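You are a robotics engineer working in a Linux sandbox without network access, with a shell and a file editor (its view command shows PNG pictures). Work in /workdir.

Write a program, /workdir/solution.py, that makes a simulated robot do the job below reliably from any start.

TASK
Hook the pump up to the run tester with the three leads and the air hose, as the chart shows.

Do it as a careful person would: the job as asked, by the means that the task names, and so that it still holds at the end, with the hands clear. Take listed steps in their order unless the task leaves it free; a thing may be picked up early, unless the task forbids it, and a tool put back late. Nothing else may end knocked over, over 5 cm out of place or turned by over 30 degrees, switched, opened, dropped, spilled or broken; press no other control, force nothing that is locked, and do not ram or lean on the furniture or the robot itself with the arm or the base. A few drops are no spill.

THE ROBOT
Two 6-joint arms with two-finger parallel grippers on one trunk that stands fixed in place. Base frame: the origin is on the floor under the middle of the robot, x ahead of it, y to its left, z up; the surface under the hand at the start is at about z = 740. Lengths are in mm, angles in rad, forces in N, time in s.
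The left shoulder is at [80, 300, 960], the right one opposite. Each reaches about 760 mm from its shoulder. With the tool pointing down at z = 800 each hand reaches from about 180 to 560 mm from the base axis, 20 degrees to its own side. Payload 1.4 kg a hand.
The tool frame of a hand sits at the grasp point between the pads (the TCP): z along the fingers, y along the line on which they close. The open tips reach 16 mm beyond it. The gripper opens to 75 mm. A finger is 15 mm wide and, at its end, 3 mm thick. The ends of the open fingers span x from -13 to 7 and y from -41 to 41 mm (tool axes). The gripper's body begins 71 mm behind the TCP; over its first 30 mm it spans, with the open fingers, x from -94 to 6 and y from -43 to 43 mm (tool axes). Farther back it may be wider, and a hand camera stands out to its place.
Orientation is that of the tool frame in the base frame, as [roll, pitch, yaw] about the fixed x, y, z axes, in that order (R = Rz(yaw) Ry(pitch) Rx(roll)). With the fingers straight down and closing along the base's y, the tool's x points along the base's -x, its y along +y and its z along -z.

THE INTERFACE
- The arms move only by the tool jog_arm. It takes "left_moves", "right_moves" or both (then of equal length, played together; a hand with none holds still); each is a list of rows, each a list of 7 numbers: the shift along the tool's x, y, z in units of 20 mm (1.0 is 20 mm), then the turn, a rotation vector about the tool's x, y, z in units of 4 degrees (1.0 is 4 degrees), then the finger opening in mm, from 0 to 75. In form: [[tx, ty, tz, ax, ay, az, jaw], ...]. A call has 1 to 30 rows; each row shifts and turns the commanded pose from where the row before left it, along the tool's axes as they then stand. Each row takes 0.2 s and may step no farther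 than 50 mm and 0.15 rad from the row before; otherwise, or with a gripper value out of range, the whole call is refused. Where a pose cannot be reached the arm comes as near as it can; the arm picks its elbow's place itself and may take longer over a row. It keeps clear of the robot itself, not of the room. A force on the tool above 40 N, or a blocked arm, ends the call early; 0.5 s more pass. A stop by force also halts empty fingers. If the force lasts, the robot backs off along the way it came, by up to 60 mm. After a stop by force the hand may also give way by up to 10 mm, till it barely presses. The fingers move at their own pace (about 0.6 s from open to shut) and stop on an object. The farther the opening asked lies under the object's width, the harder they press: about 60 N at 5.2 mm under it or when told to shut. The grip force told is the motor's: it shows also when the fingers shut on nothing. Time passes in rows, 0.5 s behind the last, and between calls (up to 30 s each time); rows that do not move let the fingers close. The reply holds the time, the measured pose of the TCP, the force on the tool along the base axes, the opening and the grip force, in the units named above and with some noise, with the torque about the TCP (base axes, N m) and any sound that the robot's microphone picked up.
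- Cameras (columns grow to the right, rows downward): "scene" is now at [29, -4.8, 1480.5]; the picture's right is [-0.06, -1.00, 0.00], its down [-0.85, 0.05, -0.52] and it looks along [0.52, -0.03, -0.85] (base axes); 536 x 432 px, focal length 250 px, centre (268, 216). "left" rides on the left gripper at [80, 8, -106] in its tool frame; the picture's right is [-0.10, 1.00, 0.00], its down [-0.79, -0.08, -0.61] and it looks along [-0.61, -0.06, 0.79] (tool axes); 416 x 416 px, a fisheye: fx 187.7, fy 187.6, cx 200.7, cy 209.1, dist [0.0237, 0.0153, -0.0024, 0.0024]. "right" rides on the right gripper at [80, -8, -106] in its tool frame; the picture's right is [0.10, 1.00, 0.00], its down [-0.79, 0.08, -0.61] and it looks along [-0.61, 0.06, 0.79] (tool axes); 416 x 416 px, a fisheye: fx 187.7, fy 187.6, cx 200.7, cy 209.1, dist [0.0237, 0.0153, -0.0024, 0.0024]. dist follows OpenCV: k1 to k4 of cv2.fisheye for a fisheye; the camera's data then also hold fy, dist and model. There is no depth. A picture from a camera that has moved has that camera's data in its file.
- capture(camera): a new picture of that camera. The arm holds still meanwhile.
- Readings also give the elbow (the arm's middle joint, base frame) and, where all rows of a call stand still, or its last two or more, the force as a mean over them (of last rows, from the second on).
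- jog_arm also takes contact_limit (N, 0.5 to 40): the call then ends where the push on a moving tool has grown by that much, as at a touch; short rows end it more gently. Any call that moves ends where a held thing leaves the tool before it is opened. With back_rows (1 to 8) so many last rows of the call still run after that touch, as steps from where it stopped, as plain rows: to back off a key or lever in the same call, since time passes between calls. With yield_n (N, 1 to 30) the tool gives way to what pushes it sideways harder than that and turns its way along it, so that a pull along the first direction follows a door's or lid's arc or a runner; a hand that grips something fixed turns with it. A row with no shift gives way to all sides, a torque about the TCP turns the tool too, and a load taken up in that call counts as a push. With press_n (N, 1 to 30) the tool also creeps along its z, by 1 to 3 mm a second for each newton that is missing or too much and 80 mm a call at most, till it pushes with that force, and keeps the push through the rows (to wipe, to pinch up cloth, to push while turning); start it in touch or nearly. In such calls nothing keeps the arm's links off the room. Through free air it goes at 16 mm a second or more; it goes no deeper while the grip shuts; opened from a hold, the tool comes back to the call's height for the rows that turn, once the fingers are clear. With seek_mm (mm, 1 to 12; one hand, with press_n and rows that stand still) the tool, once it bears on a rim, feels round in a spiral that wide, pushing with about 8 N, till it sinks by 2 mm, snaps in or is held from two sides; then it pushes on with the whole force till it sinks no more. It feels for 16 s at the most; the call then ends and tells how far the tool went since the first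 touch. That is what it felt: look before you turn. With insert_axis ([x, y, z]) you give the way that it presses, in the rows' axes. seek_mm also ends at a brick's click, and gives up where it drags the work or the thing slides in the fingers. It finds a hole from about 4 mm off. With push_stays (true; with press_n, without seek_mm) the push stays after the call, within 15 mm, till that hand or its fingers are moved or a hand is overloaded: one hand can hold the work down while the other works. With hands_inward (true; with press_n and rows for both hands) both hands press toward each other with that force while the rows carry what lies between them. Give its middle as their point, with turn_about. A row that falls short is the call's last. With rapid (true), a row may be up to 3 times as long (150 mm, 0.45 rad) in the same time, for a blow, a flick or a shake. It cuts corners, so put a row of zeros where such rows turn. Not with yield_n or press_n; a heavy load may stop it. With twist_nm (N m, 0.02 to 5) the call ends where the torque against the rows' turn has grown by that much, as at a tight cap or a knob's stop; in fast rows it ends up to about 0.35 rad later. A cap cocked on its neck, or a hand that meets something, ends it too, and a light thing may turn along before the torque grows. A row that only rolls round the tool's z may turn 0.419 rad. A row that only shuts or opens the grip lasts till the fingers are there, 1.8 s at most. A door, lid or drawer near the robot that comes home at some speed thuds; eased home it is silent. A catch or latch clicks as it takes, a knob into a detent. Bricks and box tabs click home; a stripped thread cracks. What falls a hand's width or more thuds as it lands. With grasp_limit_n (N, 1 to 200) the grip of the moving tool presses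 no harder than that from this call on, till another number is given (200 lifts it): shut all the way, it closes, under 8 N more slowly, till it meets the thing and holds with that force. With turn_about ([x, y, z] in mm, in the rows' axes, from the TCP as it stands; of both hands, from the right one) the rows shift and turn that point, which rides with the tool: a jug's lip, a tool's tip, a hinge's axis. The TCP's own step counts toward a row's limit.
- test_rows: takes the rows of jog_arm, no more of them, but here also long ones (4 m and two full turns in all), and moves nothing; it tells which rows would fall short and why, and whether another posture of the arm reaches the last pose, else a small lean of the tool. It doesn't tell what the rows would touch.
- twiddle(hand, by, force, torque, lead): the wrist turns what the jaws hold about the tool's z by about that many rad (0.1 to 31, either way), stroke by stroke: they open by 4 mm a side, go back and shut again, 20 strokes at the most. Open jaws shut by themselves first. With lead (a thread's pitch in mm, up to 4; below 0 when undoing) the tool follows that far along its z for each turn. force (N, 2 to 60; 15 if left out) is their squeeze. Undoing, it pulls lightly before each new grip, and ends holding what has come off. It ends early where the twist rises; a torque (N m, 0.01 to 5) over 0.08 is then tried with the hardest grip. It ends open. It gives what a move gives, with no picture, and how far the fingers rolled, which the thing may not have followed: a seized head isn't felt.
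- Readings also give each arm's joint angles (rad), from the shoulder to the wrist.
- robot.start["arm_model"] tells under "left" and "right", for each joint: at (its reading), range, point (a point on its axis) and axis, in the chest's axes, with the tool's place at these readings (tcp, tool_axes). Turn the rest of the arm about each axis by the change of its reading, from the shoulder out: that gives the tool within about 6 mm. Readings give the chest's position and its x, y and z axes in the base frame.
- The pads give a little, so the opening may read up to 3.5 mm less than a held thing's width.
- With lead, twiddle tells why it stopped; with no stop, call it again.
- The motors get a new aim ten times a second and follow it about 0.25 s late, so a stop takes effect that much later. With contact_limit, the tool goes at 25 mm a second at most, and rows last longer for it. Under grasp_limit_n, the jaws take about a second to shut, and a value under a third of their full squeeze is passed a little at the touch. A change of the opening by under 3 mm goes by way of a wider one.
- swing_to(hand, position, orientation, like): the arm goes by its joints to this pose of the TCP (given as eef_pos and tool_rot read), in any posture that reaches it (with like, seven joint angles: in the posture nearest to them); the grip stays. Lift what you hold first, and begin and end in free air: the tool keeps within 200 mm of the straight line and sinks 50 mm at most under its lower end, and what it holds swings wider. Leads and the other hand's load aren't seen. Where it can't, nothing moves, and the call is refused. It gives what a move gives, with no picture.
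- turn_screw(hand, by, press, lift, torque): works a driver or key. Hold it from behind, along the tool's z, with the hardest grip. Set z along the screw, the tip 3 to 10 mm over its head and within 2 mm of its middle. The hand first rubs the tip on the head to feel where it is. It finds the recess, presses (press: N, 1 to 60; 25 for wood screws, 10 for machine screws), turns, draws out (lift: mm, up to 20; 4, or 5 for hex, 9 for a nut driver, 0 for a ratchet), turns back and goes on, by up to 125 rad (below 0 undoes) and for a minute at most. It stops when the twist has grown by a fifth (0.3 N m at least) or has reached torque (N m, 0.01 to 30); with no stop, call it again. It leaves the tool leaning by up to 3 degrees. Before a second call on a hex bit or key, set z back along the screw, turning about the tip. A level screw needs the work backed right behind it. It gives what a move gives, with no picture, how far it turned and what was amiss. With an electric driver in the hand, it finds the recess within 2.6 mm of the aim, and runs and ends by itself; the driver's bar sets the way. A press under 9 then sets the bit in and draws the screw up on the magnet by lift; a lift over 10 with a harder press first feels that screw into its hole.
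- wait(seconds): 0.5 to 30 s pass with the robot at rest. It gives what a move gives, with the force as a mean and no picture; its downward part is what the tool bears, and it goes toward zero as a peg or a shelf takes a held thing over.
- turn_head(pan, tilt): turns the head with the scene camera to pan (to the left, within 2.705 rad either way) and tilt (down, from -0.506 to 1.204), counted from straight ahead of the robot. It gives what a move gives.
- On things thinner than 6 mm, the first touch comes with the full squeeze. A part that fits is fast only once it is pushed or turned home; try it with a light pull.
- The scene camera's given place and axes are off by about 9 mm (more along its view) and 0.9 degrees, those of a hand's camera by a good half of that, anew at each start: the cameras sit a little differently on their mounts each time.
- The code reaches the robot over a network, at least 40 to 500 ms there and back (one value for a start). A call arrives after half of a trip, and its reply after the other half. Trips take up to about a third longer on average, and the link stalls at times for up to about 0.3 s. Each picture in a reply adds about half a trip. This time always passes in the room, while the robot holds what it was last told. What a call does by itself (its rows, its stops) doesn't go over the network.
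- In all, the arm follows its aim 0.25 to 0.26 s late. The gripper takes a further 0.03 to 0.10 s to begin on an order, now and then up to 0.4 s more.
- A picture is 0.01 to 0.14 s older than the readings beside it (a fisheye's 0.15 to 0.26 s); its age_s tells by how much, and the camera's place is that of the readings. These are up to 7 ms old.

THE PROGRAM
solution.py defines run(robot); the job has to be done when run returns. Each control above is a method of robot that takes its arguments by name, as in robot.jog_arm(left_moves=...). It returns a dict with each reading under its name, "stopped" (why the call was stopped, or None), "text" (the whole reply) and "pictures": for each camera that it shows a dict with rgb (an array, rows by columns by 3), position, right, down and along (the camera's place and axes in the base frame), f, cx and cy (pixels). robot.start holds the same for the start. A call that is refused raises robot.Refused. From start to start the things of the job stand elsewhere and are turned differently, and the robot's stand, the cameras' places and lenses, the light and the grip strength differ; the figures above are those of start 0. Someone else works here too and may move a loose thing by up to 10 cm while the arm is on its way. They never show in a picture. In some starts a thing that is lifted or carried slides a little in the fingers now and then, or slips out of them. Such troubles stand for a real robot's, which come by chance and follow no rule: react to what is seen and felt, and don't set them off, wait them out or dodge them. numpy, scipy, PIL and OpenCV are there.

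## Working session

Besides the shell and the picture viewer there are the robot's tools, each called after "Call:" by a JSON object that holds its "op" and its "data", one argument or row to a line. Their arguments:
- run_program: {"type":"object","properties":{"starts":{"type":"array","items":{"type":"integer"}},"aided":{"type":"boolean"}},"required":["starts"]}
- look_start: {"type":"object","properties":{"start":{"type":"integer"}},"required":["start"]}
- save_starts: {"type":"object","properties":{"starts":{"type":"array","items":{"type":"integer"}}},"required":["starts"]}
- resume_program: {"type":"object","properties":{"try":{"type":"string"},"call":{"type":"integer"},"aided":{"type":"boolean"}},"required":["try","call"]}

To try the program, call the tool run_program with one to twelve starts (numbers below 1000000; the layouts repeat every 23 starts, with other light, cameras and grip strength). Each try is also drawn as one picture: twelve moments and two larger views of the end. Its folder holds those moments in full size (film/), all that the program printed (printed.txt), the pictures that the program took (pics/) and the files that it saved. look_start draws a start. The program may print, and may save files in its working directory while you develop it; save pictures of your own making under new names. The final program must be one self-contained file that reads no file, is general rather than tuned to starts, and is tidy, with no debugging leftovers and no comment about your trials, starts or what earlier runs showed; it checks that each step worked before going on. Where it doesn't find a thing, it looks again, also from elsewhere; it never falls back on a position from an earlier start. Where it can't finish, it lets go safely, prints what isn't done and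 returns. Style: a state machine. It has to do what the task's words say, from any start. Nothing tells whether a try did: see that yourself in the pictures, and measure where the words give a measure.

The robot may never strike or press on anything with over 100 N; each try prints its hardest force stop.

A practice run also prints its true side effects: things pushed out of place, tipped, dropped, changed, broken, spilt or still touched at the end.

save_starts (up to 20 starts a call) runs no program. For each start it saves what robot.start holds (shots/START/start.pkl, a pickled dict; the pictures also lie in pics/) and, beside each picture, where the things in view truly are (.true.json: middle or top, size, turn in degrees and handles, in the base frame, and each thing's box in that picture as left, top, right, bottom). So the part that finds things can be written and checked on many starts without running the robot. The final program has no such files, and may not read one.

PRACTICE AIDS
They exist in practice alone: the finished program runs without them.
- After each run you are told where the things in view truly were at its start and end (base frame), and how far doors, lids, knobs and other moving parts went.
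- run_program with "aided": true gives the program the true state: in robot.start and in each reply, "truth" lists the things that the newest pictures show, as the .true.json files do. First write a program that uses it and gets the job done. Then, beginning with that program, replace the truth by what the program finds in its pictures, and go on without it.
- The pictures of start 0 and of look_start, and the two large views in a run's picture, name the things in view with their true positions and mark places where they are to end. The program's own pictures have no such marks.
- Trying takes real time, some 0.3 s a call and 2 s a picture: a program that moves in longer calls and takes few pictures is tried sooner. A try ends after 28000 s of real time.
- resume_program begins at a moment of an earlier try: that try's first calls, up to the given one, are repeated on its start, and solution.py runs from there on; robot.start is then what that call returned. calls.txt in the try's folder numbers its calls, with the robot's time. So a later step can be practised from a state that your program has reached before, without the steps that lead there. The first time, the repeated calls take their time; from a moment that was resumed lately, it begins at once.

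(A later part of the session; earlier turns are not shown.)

```bash
cd /workdir && cat src/g_job.py
```

```text
# ------------------------------------------------------------------ the job

class Job:
    """The state machine.  Each state is a method that returns the next one."""
    TABLE_AREA = (130, -700), (720, 700)
    # Try by try: across and up from the socket's middle, and how far the plug is taken to dip in the fingers.
    AIMS = (0, 1, 0), (0, 2.5, 0), (0, 1, 6), (0, 1, 12), (0, 1, 18), (1.5, 2, 0), (-1.5, 2, 0), (0, 0, -6)
    APRON = 70  # a plug that lies nearer to a panel may get shut in by those in the sockets above it
    MOST_SETBACKS = 24
    MOST_ROUNDS = 110

    def __init__(self, robot):
        self.robot = robot
        self.panels = make_panels()
        self.arms = [Arm(robot, name) for name in ('left', 'right')]
        self.leads = make_leads(*self.panels)
        self.glances = [(0, 0), (0.2, -0.1), (-0.2, -0.1), (0, -0.25), (0, -0.05)]
        self.scene_fix = np.eye(4)
        self.scene = self.planner = self.aim = self.plan = self.socket = self.hold = None
        self.lead = self.leads[0]
        self.rounds = self.misses = 0
        self.proud, self.reseated = [], []

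    def run(self):
        ways_out = {self.draw_back: self.find_panels, self.find_panels: self.find_panels,
                    self.calibrate: self.find_panels, self.give_up: None,
                    self.enter: self.withdraw, self.push: self.withdraw,
                    self.bring: self.set_aside, self.measure: self.set_aside, self.withdraw: self.set_aside,
                    self.lift: self.put_down, self.lay_down: self.put_down, self.set_aside: self.put_down,
                    self.get_clear: self.survey}
        state = self.draw_back
        while state:
            try:
                state = state()
            except (Setback, self.robot.Refused) as trouble:
                print(f'{state.__name__}: {trouble}')
                self.lead.setbacks += 1
                state = ways_out.get(state, self.get_clear)

    # what the states share

    def solids(self):
        plugs = [(lead.socket(panel), [(-38, 0, -8, 8, -8, 8)]) for lead in self.leads for panel in lead.plugged]
        return [ROBOT, *((panel.pose, panel.solids) for panel in self.panels if panel.pose is not None), *plugs]

    def park(self, *arms):
        for arm in arms or self.arms:
            if distance(arm.pose, arm.parking) > 40:
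                arm.travel(arm.parking, self.solids(), 30, 45)

    def park_other(self, arm):
        self.park(self.arms[arm is self.arms[0]])

    def look_over(self):
        view = View(self.robot.capture(camera='scene')['pictures']['scene'])
        view.pose = self.scene_fix @ view.pose
        return view

    def go_to_any(self, arm, poses, costs, margin):
        """Go to the cheapest of these poses that the arm reaches in the clear; tells whether it got there."""
        poses = np.array(poses)
        angles, room = arm.solve(poses)
        able = np.flatnonzero((room > 0.08) & (lowest(poses, arm.jaw) > 30))
        able = able[arm.clearance(angles[able], arm.jaw, self.solids()) > margin]
        if not len(able):
            return False
        costs = np.array(costs, float) + 6 * np.abs(angles - arm.angles).max(1)
        try:
            arm.travel(poses[able[costs[able].argmin()]], self.solids(), margin)
        except Setback as trouble:
            print(f'{arm.name} hand: {trouble}')
            return False
        return True

    def move_to_first(self, arm, goals, margin, step=15):
        """Go straight to the first of these poses that the arm reaches in the clear, if there is one."""
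        able = np.isfinite(strain(arm, np.array(goals), arm.opening, self.solids(), margin, (0,)))
        if able.any():
            arm.move(goals[able.argmax()], step)

    def face_panel(self, arm, panel, yaw, lean, roll, slope, margin=25, nearest=160):
        """Bring the camera as near to a panel as the hand allows, from one direction."""
        ranges = range(nearest, nearest + 180, 15)
        axes = turn(z=yaw) @ hand(lean, roll)
        eyes = [panel.pose @ shift(*panel.middle) @ turn(z=yaw) @ turn(y=slope) @ shift(-back) for back in ranges]
        return self.go_to_any(arm, [shift(*eye[:3, 3] - carry(axes, EYE)) @ axes for eye in eyes], ranges, margin)

    def sight_panel(self, arm, panel, search):
        """Measure a panel with the hand's camera and refit the calibration."""
        view, guess = arm.look(), panel.pose
        if search:
            about = shift(*panel.middle)
            guess = panel.search(view, [guess @ about @ shift(x) @ turn(x=roll) @ inv(about)
                                        for x in range(-30, 31, 15) for roll in (-5, 0, 5)], 60, 45)[1]
        found, match = panel.align(view, guess, (2, 1, 0.5))
        if match > 0.85:
            arm.sightings.append((panel, arm.angles, inv(view.pose) @ found))
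            refit(self.arms, self.panels)

    def sight_fingers(self, arm):
        """Find the camera's seat from how the fingertips show against bare mat."""
        places = [(x, arm.side * y) for x in range(260, 420, 30) for y in range(0, 460, 30)]
        space = self.scene.space()
        for _ in range(4):
            patches = np.array([[(x + 25, y + aside) for aside in (-50, 0, 50)] for x, y in places], float)
            costs = -np.minimum(self.scene.at(space, patches).min(1), 70)
            arm.jaw = 70.0
            self.go_to_any(arm, [shift(*place, TABLE + 65) @ hand() for place in places], costs, 45)
            arm.tips = []
            for opening in (70, 45, 22):
                arm.grip(opening)
                arm.sight_tips()
            refit(self.arms, self.panels)
            if (np.linalg.norm(arm.tip_errors(), axis=1) < 1.1).sum() >= 5:
                return
            places = [place for place in places if np.linalg.norm(place - arm.pose[:2, 3]) > 50]

    def look_down(self, arm, place, heights=(180, 215, 260), facing=None):
        """The table about a place as the hand's camera sees it from above, or None if it cannot."""
        self.park_other(arm)
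        ways = np.array(list(product(range(-150, 181, 30), (0, -15, 15, 30), heights, (0, 13, 24))), float)
        yaws, leans, heights, slants = ways.T
        backs = heights * np.tan(np.radians(leans + slants))
        poses = np.array([shift(*place, TABLE) @ turn(z=yaw) @ shift(*[-back, 0, height] - carry(hand(lean), EYE))
                          @ hand(lean) for yaw, lean, back, height in zip(yaws, leans, backs, heights)])
        around = [[*place, TABLE + 7]] + 14 * np.array([[1, 0, 0], [-1, 0, 0], [0, 1, 0], [0, -1, 0]])
        hidden = shaded(carry(poses, [EYE]), around, self.solids()[1:]).mean(1)
        costs = 0.15 * heights + 50 * np.abs(backs) / heights + 0.1 * np.abs(leans) + 200 * hidden
        if facing is not None:
            costs += 6 * (1 - np.cos(np.radians(yaws - facing)))
        if not self.go_to_any(arm, poses, costs, 18):
            return None
        ground = Ground(arm.look(), np.subtract(place, 300), np.add(place, 300), self.leads, self.solids()[1:])
        arm.balance = ground.balance
        return ground

    def look_closely(self, arm, plug):
        """The arm that got a view of a plug, the given one if it can, and that view."""
        for arm in sorted(self.arms, key=lambda other: other is not arm):
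            ground = self.look_down(arm, (plug @ shift(-12))[:2, 3], facing=heading(plug))
            if ground:
                return arm, ground
        self.lead.phantoms.append(plug)
        raise Setback(f'no view of the {self.lead.name}')

    def aim_at(self, plugs, ground):
        """Settle the plug to look at closely, and the arm that looks.  One that lies against a panel goes first."""
        plugs = sorted((plug for plug in plugs if self.gap(plug) < self.APRON), key=self.gap)[:1] or plugs
        plans = [(self.planner.choose(self.lead, plug, self.arms, ground), plug) for plug in plugs]
        plan, plug = min(plans, key=lambda pair: pair[0].cost if pair[0] else np.inf)
        self.aim = plan.arm if plan else self.arms[int(plug[1, 3] < 0)], plug

    def gap(self, plug):
        """The distance of a plug's middle from the pump or the tester."""
        return min(np.linalg.norm(np.clip(local, box[:, 0], box[:, 1]) - local) for panel in self.panels
                   for local in [(inv(panel.pose) @ plug @ shift(-12))[:3, 3]]
                   for box in np.reshape(panel.solids, (-1, 3, 2)))

    def delay(self, lead, plugs):
        """Leads near the panels go first; those that are hemmed in or gave trouble go later."""
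        hemmed = sum(self.scene.crowding(plug, 2 * lead.radius, 2 * lead.radius + 11, (-30, -6)) for plug in plugs)
        gap = min((self.gap(plug) for plug in plugs), default=400)
        return (gap - 450 * (gap < self.APRON) + 100 * hemmed + 60 * lead.setbacks
                - 200 * len(lead.plugged) - 100 * (lead is self.lead and self.rounds > 1))

    def held(self):
        """The pose of the plug in the fingers."""
        return self.plan.arm.pose @ inv(self.hold)

    def bear(self, shoulder, force=0):
        """Aim the held plug at a place in the socket's frame and push it inward; tells of an early stop.

        A hard push slants downward, along the fingers, which spares the soft wrist.
        """
        pose = self.socket @ shift(*shoulder)
        push = pose[:3, :3] @ [force, 0, min(0, 10 - force)]
        return self.plan.arm.press(pose @ self.hold, push, carry(pose, [PIN / 2, 0, 0]))

    def shoulder(self):
        """Where the held plug's shoulder is in the socket's frame."""
        return (inv(self.socket) @ self.held())[:3, 3]

    # the states

    def draw_back(self):
        for arm in self.arms:
            arm.move(shift(-90, 0, max(0, 930 - arm.pose[2, 3])) @ arm.pose @ turn(y=-10), 35)
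        return self.find_panels

    def find_panels(self):
        """Find the pump and the tester with the scene camera; each time anew, the head looks another way."""
        if not self.glances:
            return self.give_up
        glance = self.glances.pop(0)
        self.park()
        if any(glance):
            pan, tilt = np.add(self.robot.start['head pan, tilt'], glance).tolist()
            self.robot.turn_head(pan=pan, tilt=tilt)
        view = self.look_over()
        found = [panel.search(view, [shift(x, 0, TABLE + panel.height) for x in range(340, 720, 5)], 600, 0)
                 for panel in self.panels]
        if min(score for score, _ in found) < 0.6:
            raise Setback('the pump and the tester are not both in sight')
        for panel, (_, pose) in zip(self.panels, found):
            panel.pose = pose
        for arm in self.arms:
            arm.sightings.clear()
        self.scene = Ground(view, *self.TABLE_AREA, self.leads, self.solids()[1:])
        return self.calibrate

    def calibrate(self):
        """Each hand looks at its fingertips, at its own panel from many sides, and at the other one."""
        first_seen = np.mean([panel.pose[:2, 3] for panel in self.panels], 0)
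        for arm, (own, other) in zip(self.arms, (self.panels, self.panels[::-1])):
            self.sight_fingers(arm)
            arm.jaw = 75.0
            for direction in ((0, 47, 0, 25), (30, 50, 20, 22), (-25, 42, 20, 32), (-30, 50, -20, 22),
                              (25, 42, -20, 32), (0, 66, 0, 10), (0, 30, 0, 42)):
                unsure = len(arm.sightings) < 2
                if self.face_panel(arm, own, *direction, 50 if unsure else 25):
                    self.sight_panel(arm, own, unsure)
            if len(arm.sightings) < 3:
                raise Setback(f'the {arm.name} hand does not see its panel')
            for yaw in (-10, -35):
                if self.face_panel(arm, other, yaw * arm.side, 47, 0, 25, 50):
                    self.sight_panel(arm, other, True)
            self.park(arm)
        self.scene_fix = shift(*np.mean([panel.pose[:2, 3] for panel in self.panels], 0) - first_seen)
        self.planner = Planner(self.arms, self.leads, self.solids())
        return self.survey

    def survey(self):
        """Look over the table and settle which plug to take next."""
        self.plan = None
        self.rounds += 1
        if self.rounds > self.MOST_ROUNDS:
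            return self.give_up
        self.park()
        if any('pop' in arm.sounds for arm in self.arms) or not any(lead.wanting for lead in self.leads):
            return self.verify
        hopeful = [lead for lead in self.leads if lead.wanting and lead.setbacks < self.MOST_SETBACKS]
        if not hopeful:
            return self.give_up
        refit(self.arms, self.panels)
        self.planner.solids = self.solids()
        self.planner.scene = self.scene = Ground(self.look_over(), *self.TABLE_AREA, self.leads, self.solids()[1:])
        plugs = {lead: self.scene.loose_plugs(lead) for lead in hopeful}
        self.lead = min(hopeful, key=lambda lead: self.delay(lead, plugs[lead]))
        if not plugs[self.lead]:
            return self.search
        self.aim_at(plugs[self.lead], self.scene)
        return self.inspect

    def search(self):
        """Look for the lead's plugs with the hands' cameras, from several places."""
        for arm in self.arms:
            for x, y in ((380, 40), (430, 280), (400, 500)):
                ground = self.look_down(arm, (x, y * arm.side), (240, 280, 320))
                plugs = ground and ground.loose_plugs(self.lead)
                if plugs:
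                    self.aim_at(plugs, ground)
                    return self.inspect
        return self.fish

    def fish(self):
        """With no plug to be seen, draw the lead out by its cable where a plug may be hidden."""
        lead = self.lead
        strands = sorted(self.scene.strands(lead), key=lambda pose: np.hypot(pose[0, 3] - 390, pose[1, 3] / 3))
        ends = [*lead.phantoms, *strands[-1:]]
        if not ends:
            raise Setback(f'the {lead.name} is not in sight')
        end = ends[self.rounds % len(ends)]
        arm, ground = self.look_closely(self.arms[int(end[1, 3] < 0)], end)
        self.plan = cheapest(self.planner.pulling(lead, end, [arm], ground, 0))
        if not self.plan:
            raise Setback(f'no way to grasp the {lead.name}')
        return self.pick

    def inspect(self):
        """Measure the plug from close by and plan the grasp anew."""
        lead, (arm, plug), asked = self.lead, self.aim, []
        for _ in range(4):
            asked.append(arm)
            arm, ground = self.look_closely(arm, plug)
            found = [(distance(pose @ shift(-12), plug @ shift(-12)), score, pose) for score, pose in ground.plugs(lead)]
            found = [(strayed, score, pose) for strayed, score, pose in found if score > (0.6 if strayed > 30 else 0.5)]
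            if not found:
                break
            strayed, _, plug = min(found, key=lambda candidate: candidate[0] - 300 * candidate[1])
            if strayed > 40:
                asked.clear()
                continue
            plan = self.planner.choose(lead, plug, self.arms, ground)
            if not plan:
                lead.phantoms += [self.aim[1], plug]
                raise Setback(f'no way to grasp the {lead.name}')
            own = plan if plan.arm is arm else self.planner.choose(lead, plug, [arm], ground)
            self.plan = own if own and own.cost < plan.cost + 15 else plan
            if self.plan.arm in (arm, *asked):
                return self.pick
            arm = plan.arm
        lead.phantoms += [self.aim[1], plug]
        raise Setback(f'no plug of the {lead.name} lies here')

    def pick(self):
        """Set the fingertips on the table beside the handle and shut them."""
        plan, arm = self.plan, self.plan.arm
        self.planner.failures.append((plan.kind, plan.handle))
        goal = plan.handle @ plan.grasp
        arm.jaw = plan.opening
        arm.travel(shift(z=45) @ goal, self.solids())
        arm.settle(shift(z=17) @ goal, np.array([0, 0, -15]), (1.6, 1.6, 4), 3)
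        if arm.touch_down(goal) > 7:
            raise Setback('the fingers came down on something')
        arm.press(arm.pose, [0, 0, -4], carry(arm.pose, [0, 0, 16]))
        touch, height = arm.angles, (arm.pose - goal)[2, 3]
        arm.grip(0)
        if not plan.width - 4.5 < arm.opening < plan.width + 0.3:
            raise Setback(f'the fingers shut to {arm.opening} mm')
        if -10 < height < 5:
            arm.touches.append(touch)
        if plan.kind == 'plug':
            tool = inv(plan.handle) @ arm.pose
            grasp = grasp_for(plan.width, 0, np.degrees(np.arctan2(tool[0, 2], -tool[2, 2])))
            plan.grasp = shift(tool[0, 3] - grasp[0, 3]) @ grasp
        self.lead.phantoms.clear()
        return self.lift

    def lift(self):
        """Lift what is held; a plug goes backward first, so that its pin hooks no cable.

        A loose lead is drawn away from the panels before it is turned round, lest its cable be laid over them.
        """
        plan, arm = self.plan, self.plan.arm
        if plan.kind != 'pull':
            self.move_to_first(arm, [shift(*-25 * plan.handle[:3, 0]) @ shift(z=8) @ arm.pose], 8, 8)
        arm.move(shift(z=25 if plan.kind == 'pull' else 45) @ arm.pose)
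        if plan.kind == 'move' and not self.lead.plugged and plan.handle[:3, 0] @ plan.target[:3, 0] < 0.3:
            backs = np.linspace(max(0, 200 - self.gap(plan.handle)), 0, 5)
            self.move_to_first(arm, [shift(-back, 0, 20) @ arm.pose for back in backs], 15)
        return self.bring if plan.kind == 'plug' else self.lay_down

    def lay_down(self):
        """Carry what is held to the target; a plug comes in pin first, so that its cable trails."""
        plan, arm = self.plan, self.plan.arm
        goal = plan.target @ plan.grasp
        if plan.kind == 'pull':
            arm.travel(shift(z=25) @ goal, self.solids(), step=18, height=25)
        else:
            arm.travel(plan.target @ RUN_UP @ plan.grasp, self.solids(), step=22)
        arm.move(shift(z=10) @ goal)
        arm.touch_down(goal)
        return self.get_clear

    def bring(self):
        plan = self.plan
        self.socket, self.hold, self.misses = self.lead.socket(plan.panel), plan.grasp, 0
        plan.arm.travel(self.socket @ shift(-PIN - 35, 0, 35) @ self.hold, self.solids(), step=22)
        return self.measure

    def measure(self):
        """Hold the plug before its socket, and measure both in one picture."""
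        lead, plan, arm, panel = self.lead, self.plan, self.plan.arm, self.plan.panel
        self.hold = inv(dip(self.AIMS[self.misses][2])) @ plan.grasp
        for _ in range(2):
            arm.approach(self.socket @ shift(-PIN - 12) @ self.hold, 12 * self.socket[:3, 0])
            view = arm.look()
            seat = seat_of(view, arm.balance, lead, self.held())
            if seat is None:
                raise Setback('the plug does not show between the fingers')
            self.hold = inv(seat) @ self.hold
            if not np.isfinite(strain(arm, (self.socket @ self.hold)[None], 13, self.solids()[:3], 2, (0,))[0]):
                raise Setback('the plug sits too far askew')
            if abs(rotvec(seat)[1]) < 3:
                break
        guesses = panel.pose, panel.search(view, [panel.pose], 12, 12)[1]
        found, match = max((panel.align(view, guess, (2, 1, 0.5), 30) for guess in guesses), key=lambda fit: fit[1])
        place = carry(found, [0, -panel.sockets[lead.labels[panel]], 0])
        error = place + arm.stretch * (place - view.pose[:3, 3]) - lead.socket(panel)[:3, 3]
        if match > 0.7 and np.linalg.norm(error) < 15:
            self.socket = shift(*error) @ lead.socket(panel)
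        return self.enter

    def enter(self):
        """Slide the pin into the socket's mouth, and feel whether it is held there."""
        arm, aim = self.plan.arm, self.AIMS[self.misses][:2]
        arm.sounds = [sound for sound in arm.sounds if sound == 'pop']
        arm.settle(self.socket @ shift(-PIN - 9, *aim) @ self.hold, 12 * self.socket[:3, 0], (3, 0.8, 1.3), 3)
        goal = (-3, *aim)
        for force in (0, 5, 9):
            self.bear(goal, force)
            depth, across, up = self.shoulder()
            if not arm.latched and (abs(across) > 5 or not -7 < up < 7):
                return self.withdraw
            goal = depth + 2, across, up
        return self.push if arm.latched or depth > -9 else self.withdraw

    def push(self):
        """Push harder and harder, till the plug snaps home, and ease off."""
        arm, (_, across, up) = self.plan.arm, self.shoulder()
        snapped = self.plan.panel in self.lead.plugged
        for force in (8, 15) if snapped else (12, 15, 18, 22):
            slid = self.shoulder()[2] < up - 4
            if arm.latched or slid or self.bear((self.shoulder()[0] + 2, across, up), force):
                break
        self.bear((self.shoulder()[0] - 5, across / 2, up / 2))
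        if snapped or arm.latched:
            return self.release
        depth, _, up = self.shoulder()
        return self.regrip if depth > 1.5 and up > -3.5 and self.misses + 1 < len(self.AIMS) else self.withdraw

    def regrip(self):
        """Take a fresh hold of a plug that sticks in its socket, so that the fingertips stay off the panel."""
        plan, arm = self.plan, self.plan.arm
        self.misses += 1
        arm.grip(plan.width + 9)
        plan.grasp = self.hold = grasp_for(plan.width, 0, LEAN)
        arm.move(self.socket @ shift(-7) @ self.hold, 5)
        arm.grip(0)
        if arm.opening < plan.width - 4.5:
            raise Setback('the plug is not between the fingers')
        return self.push

    def withdraw(self):
        """Back out along the socket's axis, for another try if one is left."""
        arm = self.plan.arm
        arm.follow(arm.straight(shift(*-(PIN + 12 + self.shoulder()[0]) * self.socket[:3, 0]) @ arm.pose, 6))
        self.misses += 1
        if self.misses == len(self.AIMS):
            self.planner.reach[arm, self.lead, self.plan.panel] += 25
            raise Setback('the plug does not go home')
        return self.measure

    def release(self):
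        self.lead.plugged.add(self.plan.panel)
        self.planner.failures = [entry for entry in self.planner.failures if entry[1] is not self.plan.handle]
        self.plan.arm.grip(self.plan.width + 6)
        self.plan.arm.move(shift(-14, 0, 50) @ self.plan.arm.pose)
        return self.survey

    def set_aside(self):
        """Choose a good spot for a plug that has to be taken up afresh."""
        plan = self.plan
        if plan.arm.opening < 2:
            return self.get_clear
        costs = self.planner.spots(self.lead, self.held())
        cost, plan.target = self.planner.landing(plan.arm, plan.grasp, shift(z=plan.width / 2) @ SPOTS, costs, RUN_UP)
        return self.lay_down if np.isfinite(cost) else self.put_down

    def put_down(self):
        """Lower what is held where it is, or a little farther from the panels."""
        arm = self.plan.arm
        if arm.opening > 0.8:
            down = shift(z=-lowest(arm.pose, 0)) @ arm.pose
            goals = np.array([shift(-back, 0, 0) @ down for back in range(0, 130, 20)])
            goal = goals[np.isfinite(strain(arm, goals, 22, self.solids(), 8)).argmax()]
            arm.move(shift((goal - down)[0, 3]) @ arm.pose)
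            arm.move(shift(z=15) @ goal)
            arm.touch_down(goal)
        return self.get_clear

    def get_clear(self):
        """Let go and lift the hands."""
        for arm in self.arms:
            if distance(arm.pose, arm.parking) > 40:
                if arm.jaw == 0:
                    arm.grip(max(arm.opening + 16, 22))
                arm.rise(50)
        return self.survey

    def verify(self):
        """See that each plug still sits in its socket, and as deep as its neighbours."""
        self.proud = []
        for arm, panel in zip(self.arms, self.panels):
            arm.jaw, arm.sounds = 75.0, []
            if self.face_panel(arm, panel, 0, 20, 0, 48, nearest=250):
                view = arm.look()
                gaps = {lead: gap_of(view, arm.balance, lead, lead.socket(panel))
                        for lead in self.leads if panel in lead.plugged}
                for lead, gap in gaps.items():
                    if gap is None:
                        print(f'verify: the {lead.name} has come out of {lead.labels[panel]}')
                        lead.plugged.remove(panel)
                    elif gap > np.percentile([other for other in gaps.values() if other is not None], 25) + 1.7:
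                        self.proud.append((lead, panel))
            self.park(arm)
        self.proud = [plug for plug in self.proud if plug not in self.reseated]
        if any(lead.wanting for lead in self.leads):
            return self.survey
        if self.proud:
            return self.reseat
        print('All eight plugs are home.')
        return None

    def reseat(self):
        """Go to a plug that a tug on its cable has drawn out a little, to press it home again."""
        self.reseated.append(self.proud[0])
        self.lead, panel = self.proud[0]
        arm = min(self.arms, key=lambda arm: self.planner.reach[arm, self.lead, panel])
        width, self.socket = 2 * self.lead.radius, self.lead.socket(panel)
        self.plan = Plan('plug', 0, arm, self.socket, width, grasp_for(width, 0, LEAN), width + 9, panel)
        goal = self.socket @ shift(-7) @ self.plan.grasp
        arm.jaw = self.plan.opening
        arm.travel(shift(-14, 0, 55) @ goal, self.solids())
        arm.settle(shift(z=20) @ goal, np.array([0, 0, -15]), (2.5, 1.5, 4), 3)
        return self.regrip

    def give_up(self):
        for lead in self.leads:
            for panel in lead.wanting:
                print(f'Not done: the {lead.name} is not in {lead.labels[panel]}.')
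        self.park()
```

```bash
cd /workdir && cat src/a_head.py src/b_geom.py src/e_arm.py
```

```text
"""Hook a pump up to a run tester with three leads and an air hose.

Poses are 4 x 4 matrices in the base frame (mm).  A plug's frame lies at its
shoulder, a socket's at its mouth; both have x along the way in and z up.
"""
import base64
import re
from dataclasses import dataclass, field
from itertools import product

import cv2
import numpy as np
from scipy.optimize import least_squares
from scipy.spatial.transform import Rotation

TABLE = 740.0


# ---------------------------------------------------------------- geometry

def shift(x=0.0, y=0.0, z=0.0):
    pose = np.eye(4)
    pose[:3, 3] = x, y, z
    return pose


def turn(x=0.0, y=0.0, z=0.0):
    """The pose that turns by this rotation vector, in degrees."""
    pose = np.eye(4)
    pose[:3, :3] = Rotation.from_rotvec([x, y, z], degrees=True).as_matrix()
    return pose


def rotvec(pose):
    return Rotation.from_matrix(pose[..., :3, :3]).as_rotvec(degrees=True)


def inv(pose):
    return np.linalg.inv(pose)


def carry(pose, points):
    return np.asarray(points, float) @ np.swapaxes(pose[..., :3, :3], -1, -2) + (
        pose[..., None, :3, 3] if pose.ndim > 2 else pose[:3, 3])


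def from_axes(axes, place):
    left, _, right = np.linalg.svd(np.array(axes, float).T)
    pose = shift(*place)
    pose[:3, :3] = left @ right
    return pose


def heading(pose):
    return np.degrees(np.arctan2(pose[1, 0], pose[0, 0]))


def distance(a, b):
    return np.linalg.norm(a[:3, 3] - b[:3, 3])


def hand(lean=0.0, roll=0.0):
    """Tool axes for fingers that lean toward x, rolled about x, camera behind."""
    return turn(x=roll) @ turn(y=-lean) @ np.diag([-1.0, 1.0, -1.0, 1.0])


def line(a, b, step, least=0):
    """Poses on the straight way from a (left out) to b, at most step apart."""
    spin = rotvec(inv(a) @ b)
    count = int(max(distance(a, b) / step, np.linalg.norm(spin) / 6, least)) + 1
    return np.array([shift(*(b - a)[:3, 3] * part) @ a @ turn(*spin * part)
                     for part in np.arange(1, count + 1) / count])


def apart(poses, pose):
    """The distance of each pose from another one, seen from above."""
    return np.linalg.norm(poses[..., :2, 3] - pose[:2, 3], axis=-1)


def shaded(eyes, points, solids):
    """Whether a solid stands in each line of sight.  Solids are (frame, boxes)."""
    hit = False
    for frame, boxes in solids:
        start = carry(inv(frame), eyes)[..., None]
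        ray = carry(inv(frame), points)[..., None] - start + 1e-9
        for box in np.reshape(boxes, (-1, 3, 2)):
            ends = (box - start) / ray
            hit = hit | (np.maximum(ends.min(-1).max(-1), 0) < np.minimum(ends.max(-1).min(-1), 1))
    return hit


class Chain:
    """Kinematics of one arm, for many postures at once."""
    JOINTS = [0, 1, 3, 4, 5, 6]
    GIVE = np.array([0, 4e-5, 3e-5, 0, 0, 0])  # rad for each mm of the hand's lever
    USUAL_LEVERS = np.array([0, 330, 200, 0, 0, 0])

    def __init__(self, model, chest):
        self.zero, self.limits, point, axis = (
            np.array(model[key], float)[self.JOINTS] for key in ('at', 'range', 'point', 'axis'))
        self.limits[2, 0] = 0.35  # a straighter elbow does not follow its orders
        self.point = point + chest
        self.axis = axis / np.linalg.norm(axis, axis=1, keepdims=True)
        self.skew = np.cross(np.eye(3), self.axis[:, None])
        self.tool = from_axes(model['tool_axes'], np.add(model['tcp'], chest))

    def links(self, angles):
        """Tool poses, and a point on each joint's axis and that axis."""
        change = (np.atleast_2d(angles) - self.zero)[..., None, None]
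        steps = np.tile(np.eye(4), (len(change), 6, 1, 1))
        steps[..., :3, :3] += np.sin(change) * self.skew + (1 - np.cos(change)) * (self.skew @ self.skew)
        steps[..., :3, 3] = self.point - (steps[..., :3, :3] @ self.point[..., None])[..., 0]
        for joint in range(1, 6):
            steps[:, joint] = steps[:, joint - 1] @ steps[:, joint]
        points = (steps[..., :3, :3] @ self.point[..., None])[..., 0] + steps[..., :3, 3]
        axes = (steps[..., :3, :3] @ self.axis[..., None])[..., 0]
        return steps[:, 5] @ self.tool, points, axes

    def forward(self, angles):
        poses = self.links(angles)[0]
        return poses if np.ndim(angles) > 1 else poses[0]

    def sag(self, angles):
        """How much more than usual the arm's weight bends shoulder and elbow, unnoticed by the motors."""
        poses, points, axes = self.links(angles)
        levers = np.cross(carry(poses, [[-15, 0, -90]]) - points, axes)[..., 2]
        return (self.GIVE * (levers - self.USUAL_LEVERS)).reshape(np.shape(angles))

    def solve(self, poses, seed=None):
        """Joint angles for each pose, and whether they reach it."""
        wrist = carry(poses, [[0, 0, -166]])[:, 0] - self.point[0]
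        angles = np.tile([0.0, 0.6, 1.4, 0.5, 1.57, 0.0], (len(poses), 1))
        angles[:, 0] = np.arctan2(wrist[:, 1], wrist[:, 0]) * self.axis[0, 2]
        if seed is not None:
            angles[:] = seed
        miss = np.full(len(poses), np.inf)
        busy = np.arange(len(poses))
        for _ in range(30):
            tool, points, axes = self.links(angles[busy])
            goal = poses[busy]
            error = np.hstack([goal[:, :3, 3] - tool[:, :3, 3],
                               150 * np.radians(rotvec(goal[:, :3, :3] @ tool[:, :3, :3].transpose(0, 2, 1)))])
            miss[busy] = np.linalg.norm(error, axis=1)
            slope = np.concatenate([np.cross(axes, tool[:, None, :3, 3] - points), 150 * axes], 2)
            step = np.linalg.solve(slope @ slope.transpose(0, 2, 1) + 10 * np.eye(6), slope @ error[..., None])[..., 0]
            step /= np.maximum(1, np.abs(step).max(1, keepdims=True) / 0.5)
            angles[busy] = np.clip(angles[busy] + step, self.limits[:, 0] - 0.15, self.limits[:, 1] + 0.15)
            busy = busy[miss[busy] > 0.02]
            if not len(busy):
                break
        return angles, miss < 0.5

    def room(self, angles):
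        """How far the joint nearest to its stop is from it."""
        return np.minimum(angles - self.limits[:, 0], self.limits[:, 1] - angles).min(-1)


# ------------------------------------------------------------------ cameras

class View:
    """A picture with its lens and the camera's pose."""

    def __init__(self, picture):
        self.rgb = picture['rgb'].astype(np.float32)
        self.pose = from_axes([picture[key] for key in ('right', 'down', 'along')], picture['position'])
        self.focal = np.array([picture['f'], picture.get('fy', picture['f'])])
        self.centre = np.array([picture['cx'], picture['cy']])
        self.fisheye = picture.get('dist')
        self.free = np.ones(self.rgb.shape[:2], np.float32)

    def image_of(self, local):
        """Pixels of points given in the camera's axes."""
        if self.fisheye is None:
            return self.centre + self.focal * local[..., :2] / np.maximum(local[..., 2:], 1)
        radius = np.linalg.norm(local[..., :2], axis=-1, keepdims=True) + 1e-9
        angle = np.arctan2(radius, local[..., 2:])
        bent = angle * np.polyval([*self.fisheye[::-1], 1], angle ** 2)
        return self.centre + self.focal * local[..., :2] * bent / radius

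    def pixels(self, points):
        return self.image_of(carry(inv(self.pose), points))

    def sample(self, image, points, blend=cv2.INTER_LINEAR):
        """What an image of this view shows at a 2D array of points."""
        return cv2.remap(image, self.pixels(points).astype(np.float32), None, blend)

    def pixel_size(self, point):
        return np.linalg.norm(point - self.pose[:3, 3]) / self.focal[0]


def blur(image, sigma):
    return cv2.GaussianBlur(image, (0, 0), sigma) if sigma > 0.2 else image


def gray(rgb):
    return rgb @ np.array([0.3, 0.59, 0.11], np.float32)


# --------------------------------------------------------------------- arms

class Setback(Exception):
    """A step did not work; the job may go on another way."""


FINGER = np.array([[7, 0, 16], [7, 3, 16], [-8, 0, 16], [-8, 3, 16], [6, 8, -5], [5, 25, -55], [5, 26, -70],
                   [5, 0, -70], [-70, 0, -48], [-88, 0, -66], [-88, 20, -66]], float)
EDGES = np.linspace(FINGER[[0, 2]], FINGER[[7, 8]], 50).reshape(-1, 3)
BODY = corners((-94, 6, -46, 46, -105, -67))
EYE = np.array([80.0, 0, -106])
CAMERA = corners((66, 92, -24, 24, -122, -104))
WRIST = corners((-50, 45, -42, 42, -205, -115))
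HULL = np.vstack([filled(part) for part in (BODY, CAMERA, WRIST)])
FINGER_HULL = np.vstack([FINGER[:4], filled(FINGER)])
STIFFNESS = 1000 * np.array([80, 80, 80, 10, 10, 10])  # N mm per rad, joint by joint
SLACK = np.array([16, 20, 10, 22, 16, 12]) / 1000  # rad; a joint that turns back stands still for less than this
TUG = 10  # N; a cable that holds back harder would loosen plugs or drag the pump
BACKLASH = 0.0023  # rad either way between motor and link, in the one joint that gravity does not load


def fingers(opening):
    return [(FINGER + [0, opening / 2, 0]) * [1, side, 1] for side in (1, -1)]


def lowest(poses, opening):
    """The height of the hand's lowest point over the table."""
    return carry(poses, np.vstack([*fingers(opening), HULL]))[..., 2].min(-1) - TABLE


class Arm:
    """One arm with its camera.  All its poses are true ones, by its calibration."""

    def __init__(self, robot, name):
        self.robot, self.name = robot, name
        self.side = 1 if name == 'left' else -1
        self.chain = Chain(robot.start['arm_model'][name], np.array(robot.start['chest position']))
        self.sightings, self.tips, self.touches = [], [], []
        self.balance = np.ones(3, np.float32)
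        self.load = np.zeros(6)
        self.sounds = []
        self.swivel = robot.start[name + '_joint angles'][0]
        self.note(robot.start)
        self.mount = inv(self.chain.forward(self.angles)) @ View(robot.start['pictures'][name]).pose
        self.adjust(np.zeros(13))
        self.jaw = min(75.0, self.opening)
        self.parking = shift(200, 540 * self.side, 1000) @ turn(z=55 * self.side) @ hand(20)

    def adjust(self, fit):
        """Take on a calibration: joint offsets, the camera's seat, and the error of its ranges in per cent."""
        self.fit, self.bias, self.stretch = fit, np.radians(fit[:6]), fit[12] / 100
        self.camera = self.mount @ shift(*fit[6:9]) @ turn(*fit[9:12])

    def note(self, reply):
        reading = shift(*reply[self.name + '_eef_pos'])
        reading[:3, :3] = Rotation.from_euler('xyz', reply[self.name + '_tool_rot']).as_matrix()
        motors = np.array(reply[self.name + '_joint angles'])[Chain.JOINTS]
        self.swivel = np.clip(self.swivel, motors[0] - BACKLASH, motors[0] + BACKLASH)
        self.lag = np.r_[motors[0] - self.swivel, np.zeros(5)]
        self.angles = self.chain.solve(reading[None], motors)[0][0] - self.lag
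        self.opening = reply[self.name + '_opening']
        for heard in re.findall('heard:.*', reply.get('text', '')):
            self.sounds += re.findall('snap|click|pop', heard)

    def true(self, angles):
        """The joints' true angles at these readings."""
        return angles + self.bias + self.chain.sag(angles)

    @property
    def pose(self):
        return self.chain.forward(self.true(self.angles))

    @property
    def latched(self):
        return bool(self.sounds) and self.sounds[-1] != 'pop'

    def solve(self, poses):
        """Joint readings for true poses, and their room to the stops (below 0: out of reach)."""
        angles, reached = self.chain.solve(np.asarray(poses))
        angles -= self.bias + self.chain.sag(angles - self.bias)
        return angles, np.where(reached, self.chain.room(angles), -1)

    def jog(self, rows, **options):
        reply = self.robot.jog_arm(**{self.name + '_moves': rows}, **options)
        self.note(reply)
        return reply['stopped']

    def still(self, count):
        return [[0.0] * 6 + [self.jaw]] * count

    def follow(self, postures, **options):
        """Go through these postures; tells why the arm stopped early, if it did."""
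        stopped = None
        while len(postures) and not stopped:
            start, self.load = self.angles + self.load, np.zeros(6)
            postures = np.vstack([self.sweep([start, postures[0]], 46, 8), *postures[1:]])
            poses, postures = self.chain.forward(np.vstack([start, postures[:29]])), postures[29:]
            steps = inv(poses[:-1]) @ poses[1:]
            rows = np.column_stack([steps[:, :3, 3] / 20, rotvec(steps) / 4, np.full(len(steps), self.jaw)]).tolist()
            stopped = self.jog(rows + self.still(0 if options else 1), **options)
        return stopped

    def haul(self, postures):
        """Follow the postures slowly, as long as the cable follows; a single stop may be the joints' friction."""
        stopped, place = self.follow(postures, contact_limit=TUG), None
        while stopped and 'as was asked' in stopped:
            if place is not None and distance(place, self.pose) < 20:
                return 'the cable is caught'
            place = self.pose
            postures = postures[np.abs(postures - self.angles).sum(1).argmin():]
            stopped = self.follow(postures, contact_limit=TUG)
        return stopped

    def go(self, postures):
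        stopped = self.follow(postures) if self.jaw else self.haul(postures)
        if stopped:
            raise Setback(stopped)

    def straight(self, goal, step, load=0.0):
        """Aims on the straight way to a pose, the last one beyond it by a load."""
        postures, room = self.solve(line(self.pose, goal, step, np.abs(load - self.load).max() / 0.025))
        if room.min() < -0.02:
            raise Setback('the arm does not reach')
        return postures + np.linspace(self.load, load + np.zeros(6), len(postures) + 1)[1:]

    def move(self, goal, step=15):
        self.go(self.straight(goal, step))

    def press(self, goal, force, point):
        """Aim at a pose and, by the give of the joints, beyond it, so as to bear on a point with a force."""
        _, pivots, axes = self.chain.links(self.true(self.angles))
        aims = self.straight(goal, 3, np.cross(axes[0], point - pivots[0]) @ force / STIFFNESS)
        stopped = self.follow(aims)
        if not stopped:
            self.load = aims[-1] - self.angles
        return stopped

    def rise(self, height):
        """Lift the hand straight up, or up and back as far as the arm reaches."""
        goals = np.array([shift(-back, 0, height * part) @ self.pose for part in (1, 0.5) for back in (0, 25)])
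        self.move(goals[(self.solve(goals)[1] > 0).argmax()])

    def approach(self, goal, way):
        """Come to a pose along a way, each joint with its slack taken up, so that the hand can go straight on."""
        (before, there), room = self.solve([shift(*-way) @ goal, goal])
        if room.min() < -0.02:
            raise Setback('the arm does not reach')
        before += np.where(there > before - 0.001, -SLACK, SLACK)
        self.swivel = before[0]
        stopped = self.follow([*self.sweep([self.angles, before], 15), before, *self.sweep([before, there], 4), there])
        if stopped:
            raise Setback(stopped)

    def settle(self, goal, way, tolerances, tries):
        """Approach a pose again and again, till the hand is within the tolerances along x, y and z."""
        for _ in range(tries):
            self.approach(goal, way)
            if (np.abs(self.pose - goal)[:3, 3] < tolerances).all():
                break

    def touch_down(self, goal):
        """Sink toward a pose that should put the fingertips on the table; tells how far above it they touch."""
        for _ in range(2):
            self.follow(self.straight(shift(z=-16) @ goal, 4), contact_limit=7)
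            if self.pose[2, 3] < goal[2, 3] + 4:
                break
        return self.pose[2, 3] - goal[2, 3]

    def grip(self, opening):
        aim, self.jaw = self.angles + self.load, float(opening)
        self.jog(self.still(2))
        self.load = aim - self.angles

    def clearance(self, angles, opening, solids):
        """For each posture the least distance of hand, wrist and forearm from the solids."""
        if not len(angles):
            return np.zeros(0)
        poses, joints, axes = self.chain.links(self.true(angles))
        blade = FINGER_HULL + [0, opening / 2, 0]
        points = carry(poses, np.vstack([HULL, blade, blade * [1, -1, 1]]))
        forearm = np.linspace(joints[:, 2], joints[:, 3], 6, axis=1)
        motor = np.linspace(joints[:, 4], joints[:, 4] + 40 * self.side * axes[:, 4], 3, axis=1)
        radii = np.repeat([0, 52, 38], [part.shape[1] for part in (points, forearm, motor)])
        points = np.concatenate([points, forearm, motor], 1)
        least = np.full(len(poses), np.inf)
        for frame, boxes in solids:
            local = carry(inv(frame), points).astype(np.float32)
            for box in np.reshape(boxes, (-1, 3, 2)).astype(np.float32):
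                gaps = np.maximum(box[:, 0] - local, local - box[:, 1])
                outside = np.linalg.norm(np.maximum(gaps, 0), axis=2) + np.minimum(gaps.max(2), 0)
                least = np.minimum(least, (outside - radii).min(1))
        return least

    def sweep(self, postures, step, degrees=6):
        """Postures on the way through the given ones, near enough for a row each."""
        way = []
        for start, end in zip(postures, postures[1:]):
            poses = self.chain.forward(np.linspace(start, end, 11))
            moves = inv(poses[:-1]) @ poses[1:]
            longest = max(np.linalg.norm(moves[:, :3, 3], axis=1).max() / step,
                          np.linalg.norm(rotvec(moves), axis=1).max() / degrees)
            way.extend(np.linspace(start, end, int(10 * longest) + 2)[1:])
        return np.array(way)

    def travel(self, goal, solids, margin=20, step=36, height=100):
        """Go to a pose through free air, over the cables, by the first of several ways that is clear."""
        ends = np.array([self.pose, goal])
        ends[:, 2, 3] += np.maximum(0, height - lowest(ends, self.jaw))
        home = shift(300, 250 * self.side, 960) @ hand(15)
        raised = [shift(-back, 0, up) @ ends for back, up in ((0, 0), (45, 0), (0, 60), (60, 60), (110, 130), (0, 190))]
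        for way in (*raised, *([first, home, last] for first, last in raised), []):
            postures, room = self.solve([*way, goal])
            if room[-1] < 0:
                break
            angles = self.sweep([self.angles, *postures[room >= 0]], step)
            check = np.vstack([self.angles, angles])
            gaps = self.clearance(check, self.jaw, solids)
            heights = lowest(self.chain.forward(self.true(check)), self.jaw)
            if (gaps.min() >= min(margin, gaps[0] - 1, gaps[-1] - 1)
                    and heights.min() >= min(40, heights[0] - 8, heights[-1] - 8)):
                self.go(angles)
                if distance(self.pose, goal) > 15:
                    self.move(goal)
                if distance(self.pose, goal) > 25:
                    raise Setback('the arm fell short')
                return
        raise Setback('no free way')

    def look(self):
        view = View(self.robot.capture(camera=self.name)['pictures'][self.name])
        self.angles = self.chain.solve((view.pose @ inv(self.mount))[None], self.angles)[0][0] - self.lag
        view.pose = self.pose @ self.camera
        for part in (*fingers(self.opening), BODY, WRIST):
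            blot(view.free, view.image_of(carry(inv(self.camera), filled(part))))
        view.free[np.hypot(*(np.indices(view.free.shape).T - view.centre[::-1]).T) > 208] = 0
        view.free = cv2.erode(view.free, np.ones((7, 7)))
        return view

    def sight_tips(self):
        """Note where the fingertips show against the mat."""
        view = self.look()
        colour = blur(view.rgb - view.rgb.mean(2, keepdims=True), 0.6)
        along, across = np.meshgrid(np.arange(-26, 26, 0.25), np.arange(-22, 22, 0.25), indexing='ij')
        for side in (1, -1):
            tip = np.array([6.5, side * (self.opening / 2 + 1.5), 16])
            end, shaft = view.image_of(carry(inv(self.camera), [tip, tip + [0, 2 * side, -12]]))
            ahead = (end - shaft) / np.linalg.norm(end - shaft)
            aside = np.array([-ahead[1], ahead[0]])
            pixels = end + along[..., None] * ahead + across[..., None] * aside
            patch = np.linalg.norm(cv2.remap(colour, pixels.astype(np.float32), None, cv2.INTER_CUBIC), axis=2)
            level = (np.median(patch[along > 0]) + np.percentile(patch[along < -18], 10)) / 2
            labels = cv2.connectedComponents((patch < level).astype(np.uint8))[1]
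            if labels[0].any():
                finger = labels == np.bincount(labels[0][labels[0] > 0]).argmax()
                reach = along[finger].max()
                middle = across[finger & (along > reach - 4)].mean()
                self.tips.append((view, tip, end + reach * ahead + middle * aside))

    def tip_errors(self):
        if not self.tips:
            return np.zeros((0, 2))
        views, tips, pixels = zip(*self.tips)
        return views[0].image_of(carry(inv(self.camera), tips)) - pixels

    def misfit(self):
        """How far the calibration is from all that was seen and felt, in units of the expected error."""
        parts = [self.fit / [0.7, 0.7, 0.7, 2.5, 2.5, 3, 4, 4, 6, 0.35, 0.35, 0.35, 1.5], self.tip_errors() / 0.5]
        if self.sightings:
            panels, angles, seen = map(np.array, zip(*self.sightings))
            middles = np.array([[panel.middle] for panel in panels])
            seen[:, :3, 3] += self.stretch * carry(seen, middles)[:, 0]
            eyes = self.chain.forward(self.true(angles)) @ self.camera
            offsets = inv([panel.pose for panel in panels]) @ eyes @ seen
            parts += [(carry(offsets, middles) - middles) / 0.8, rotvec(offsets) / 0.7]
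        if self.touches:
            parts.append(lowest(self.chain.forward(self.true(np.array(self.touches))), 22) / 0.8)
        return np.concatenate([part.ravel() for part in parts])


def refit(arms, panels):
    """Fit the calibration of the arms and the places of the panels together."""
    before = [panel.pose for panel in panels]

    def errors(values):
        moves = values[26:].reshape(2, 4)
        for arm, fit in zip(arms, values[:26].reshape(2, 13)):
            arm.adjust(fit.copy())
        for panel, pose, move in zip(panels, before, moves):
            panel.pose = pose @ shift(*move[:3]) @ turn(z=move[3])
        standing = [(panel.pose[2, 3] - TABLE - panel.height, heading(panel.pose) / 0.5) for panel in panels]
        return np.concatenate([moves[:, :2].ravel() / 100, *standing, *(arm.misfit() for arm in arms)])

    start = np.concatenate([*(arm.fit for arm in arms), np.zeros(8)])
    errors(least_squares(errors, start, loss='soft_l1', f_scale=1.5, ftol=1e-4).x)
```

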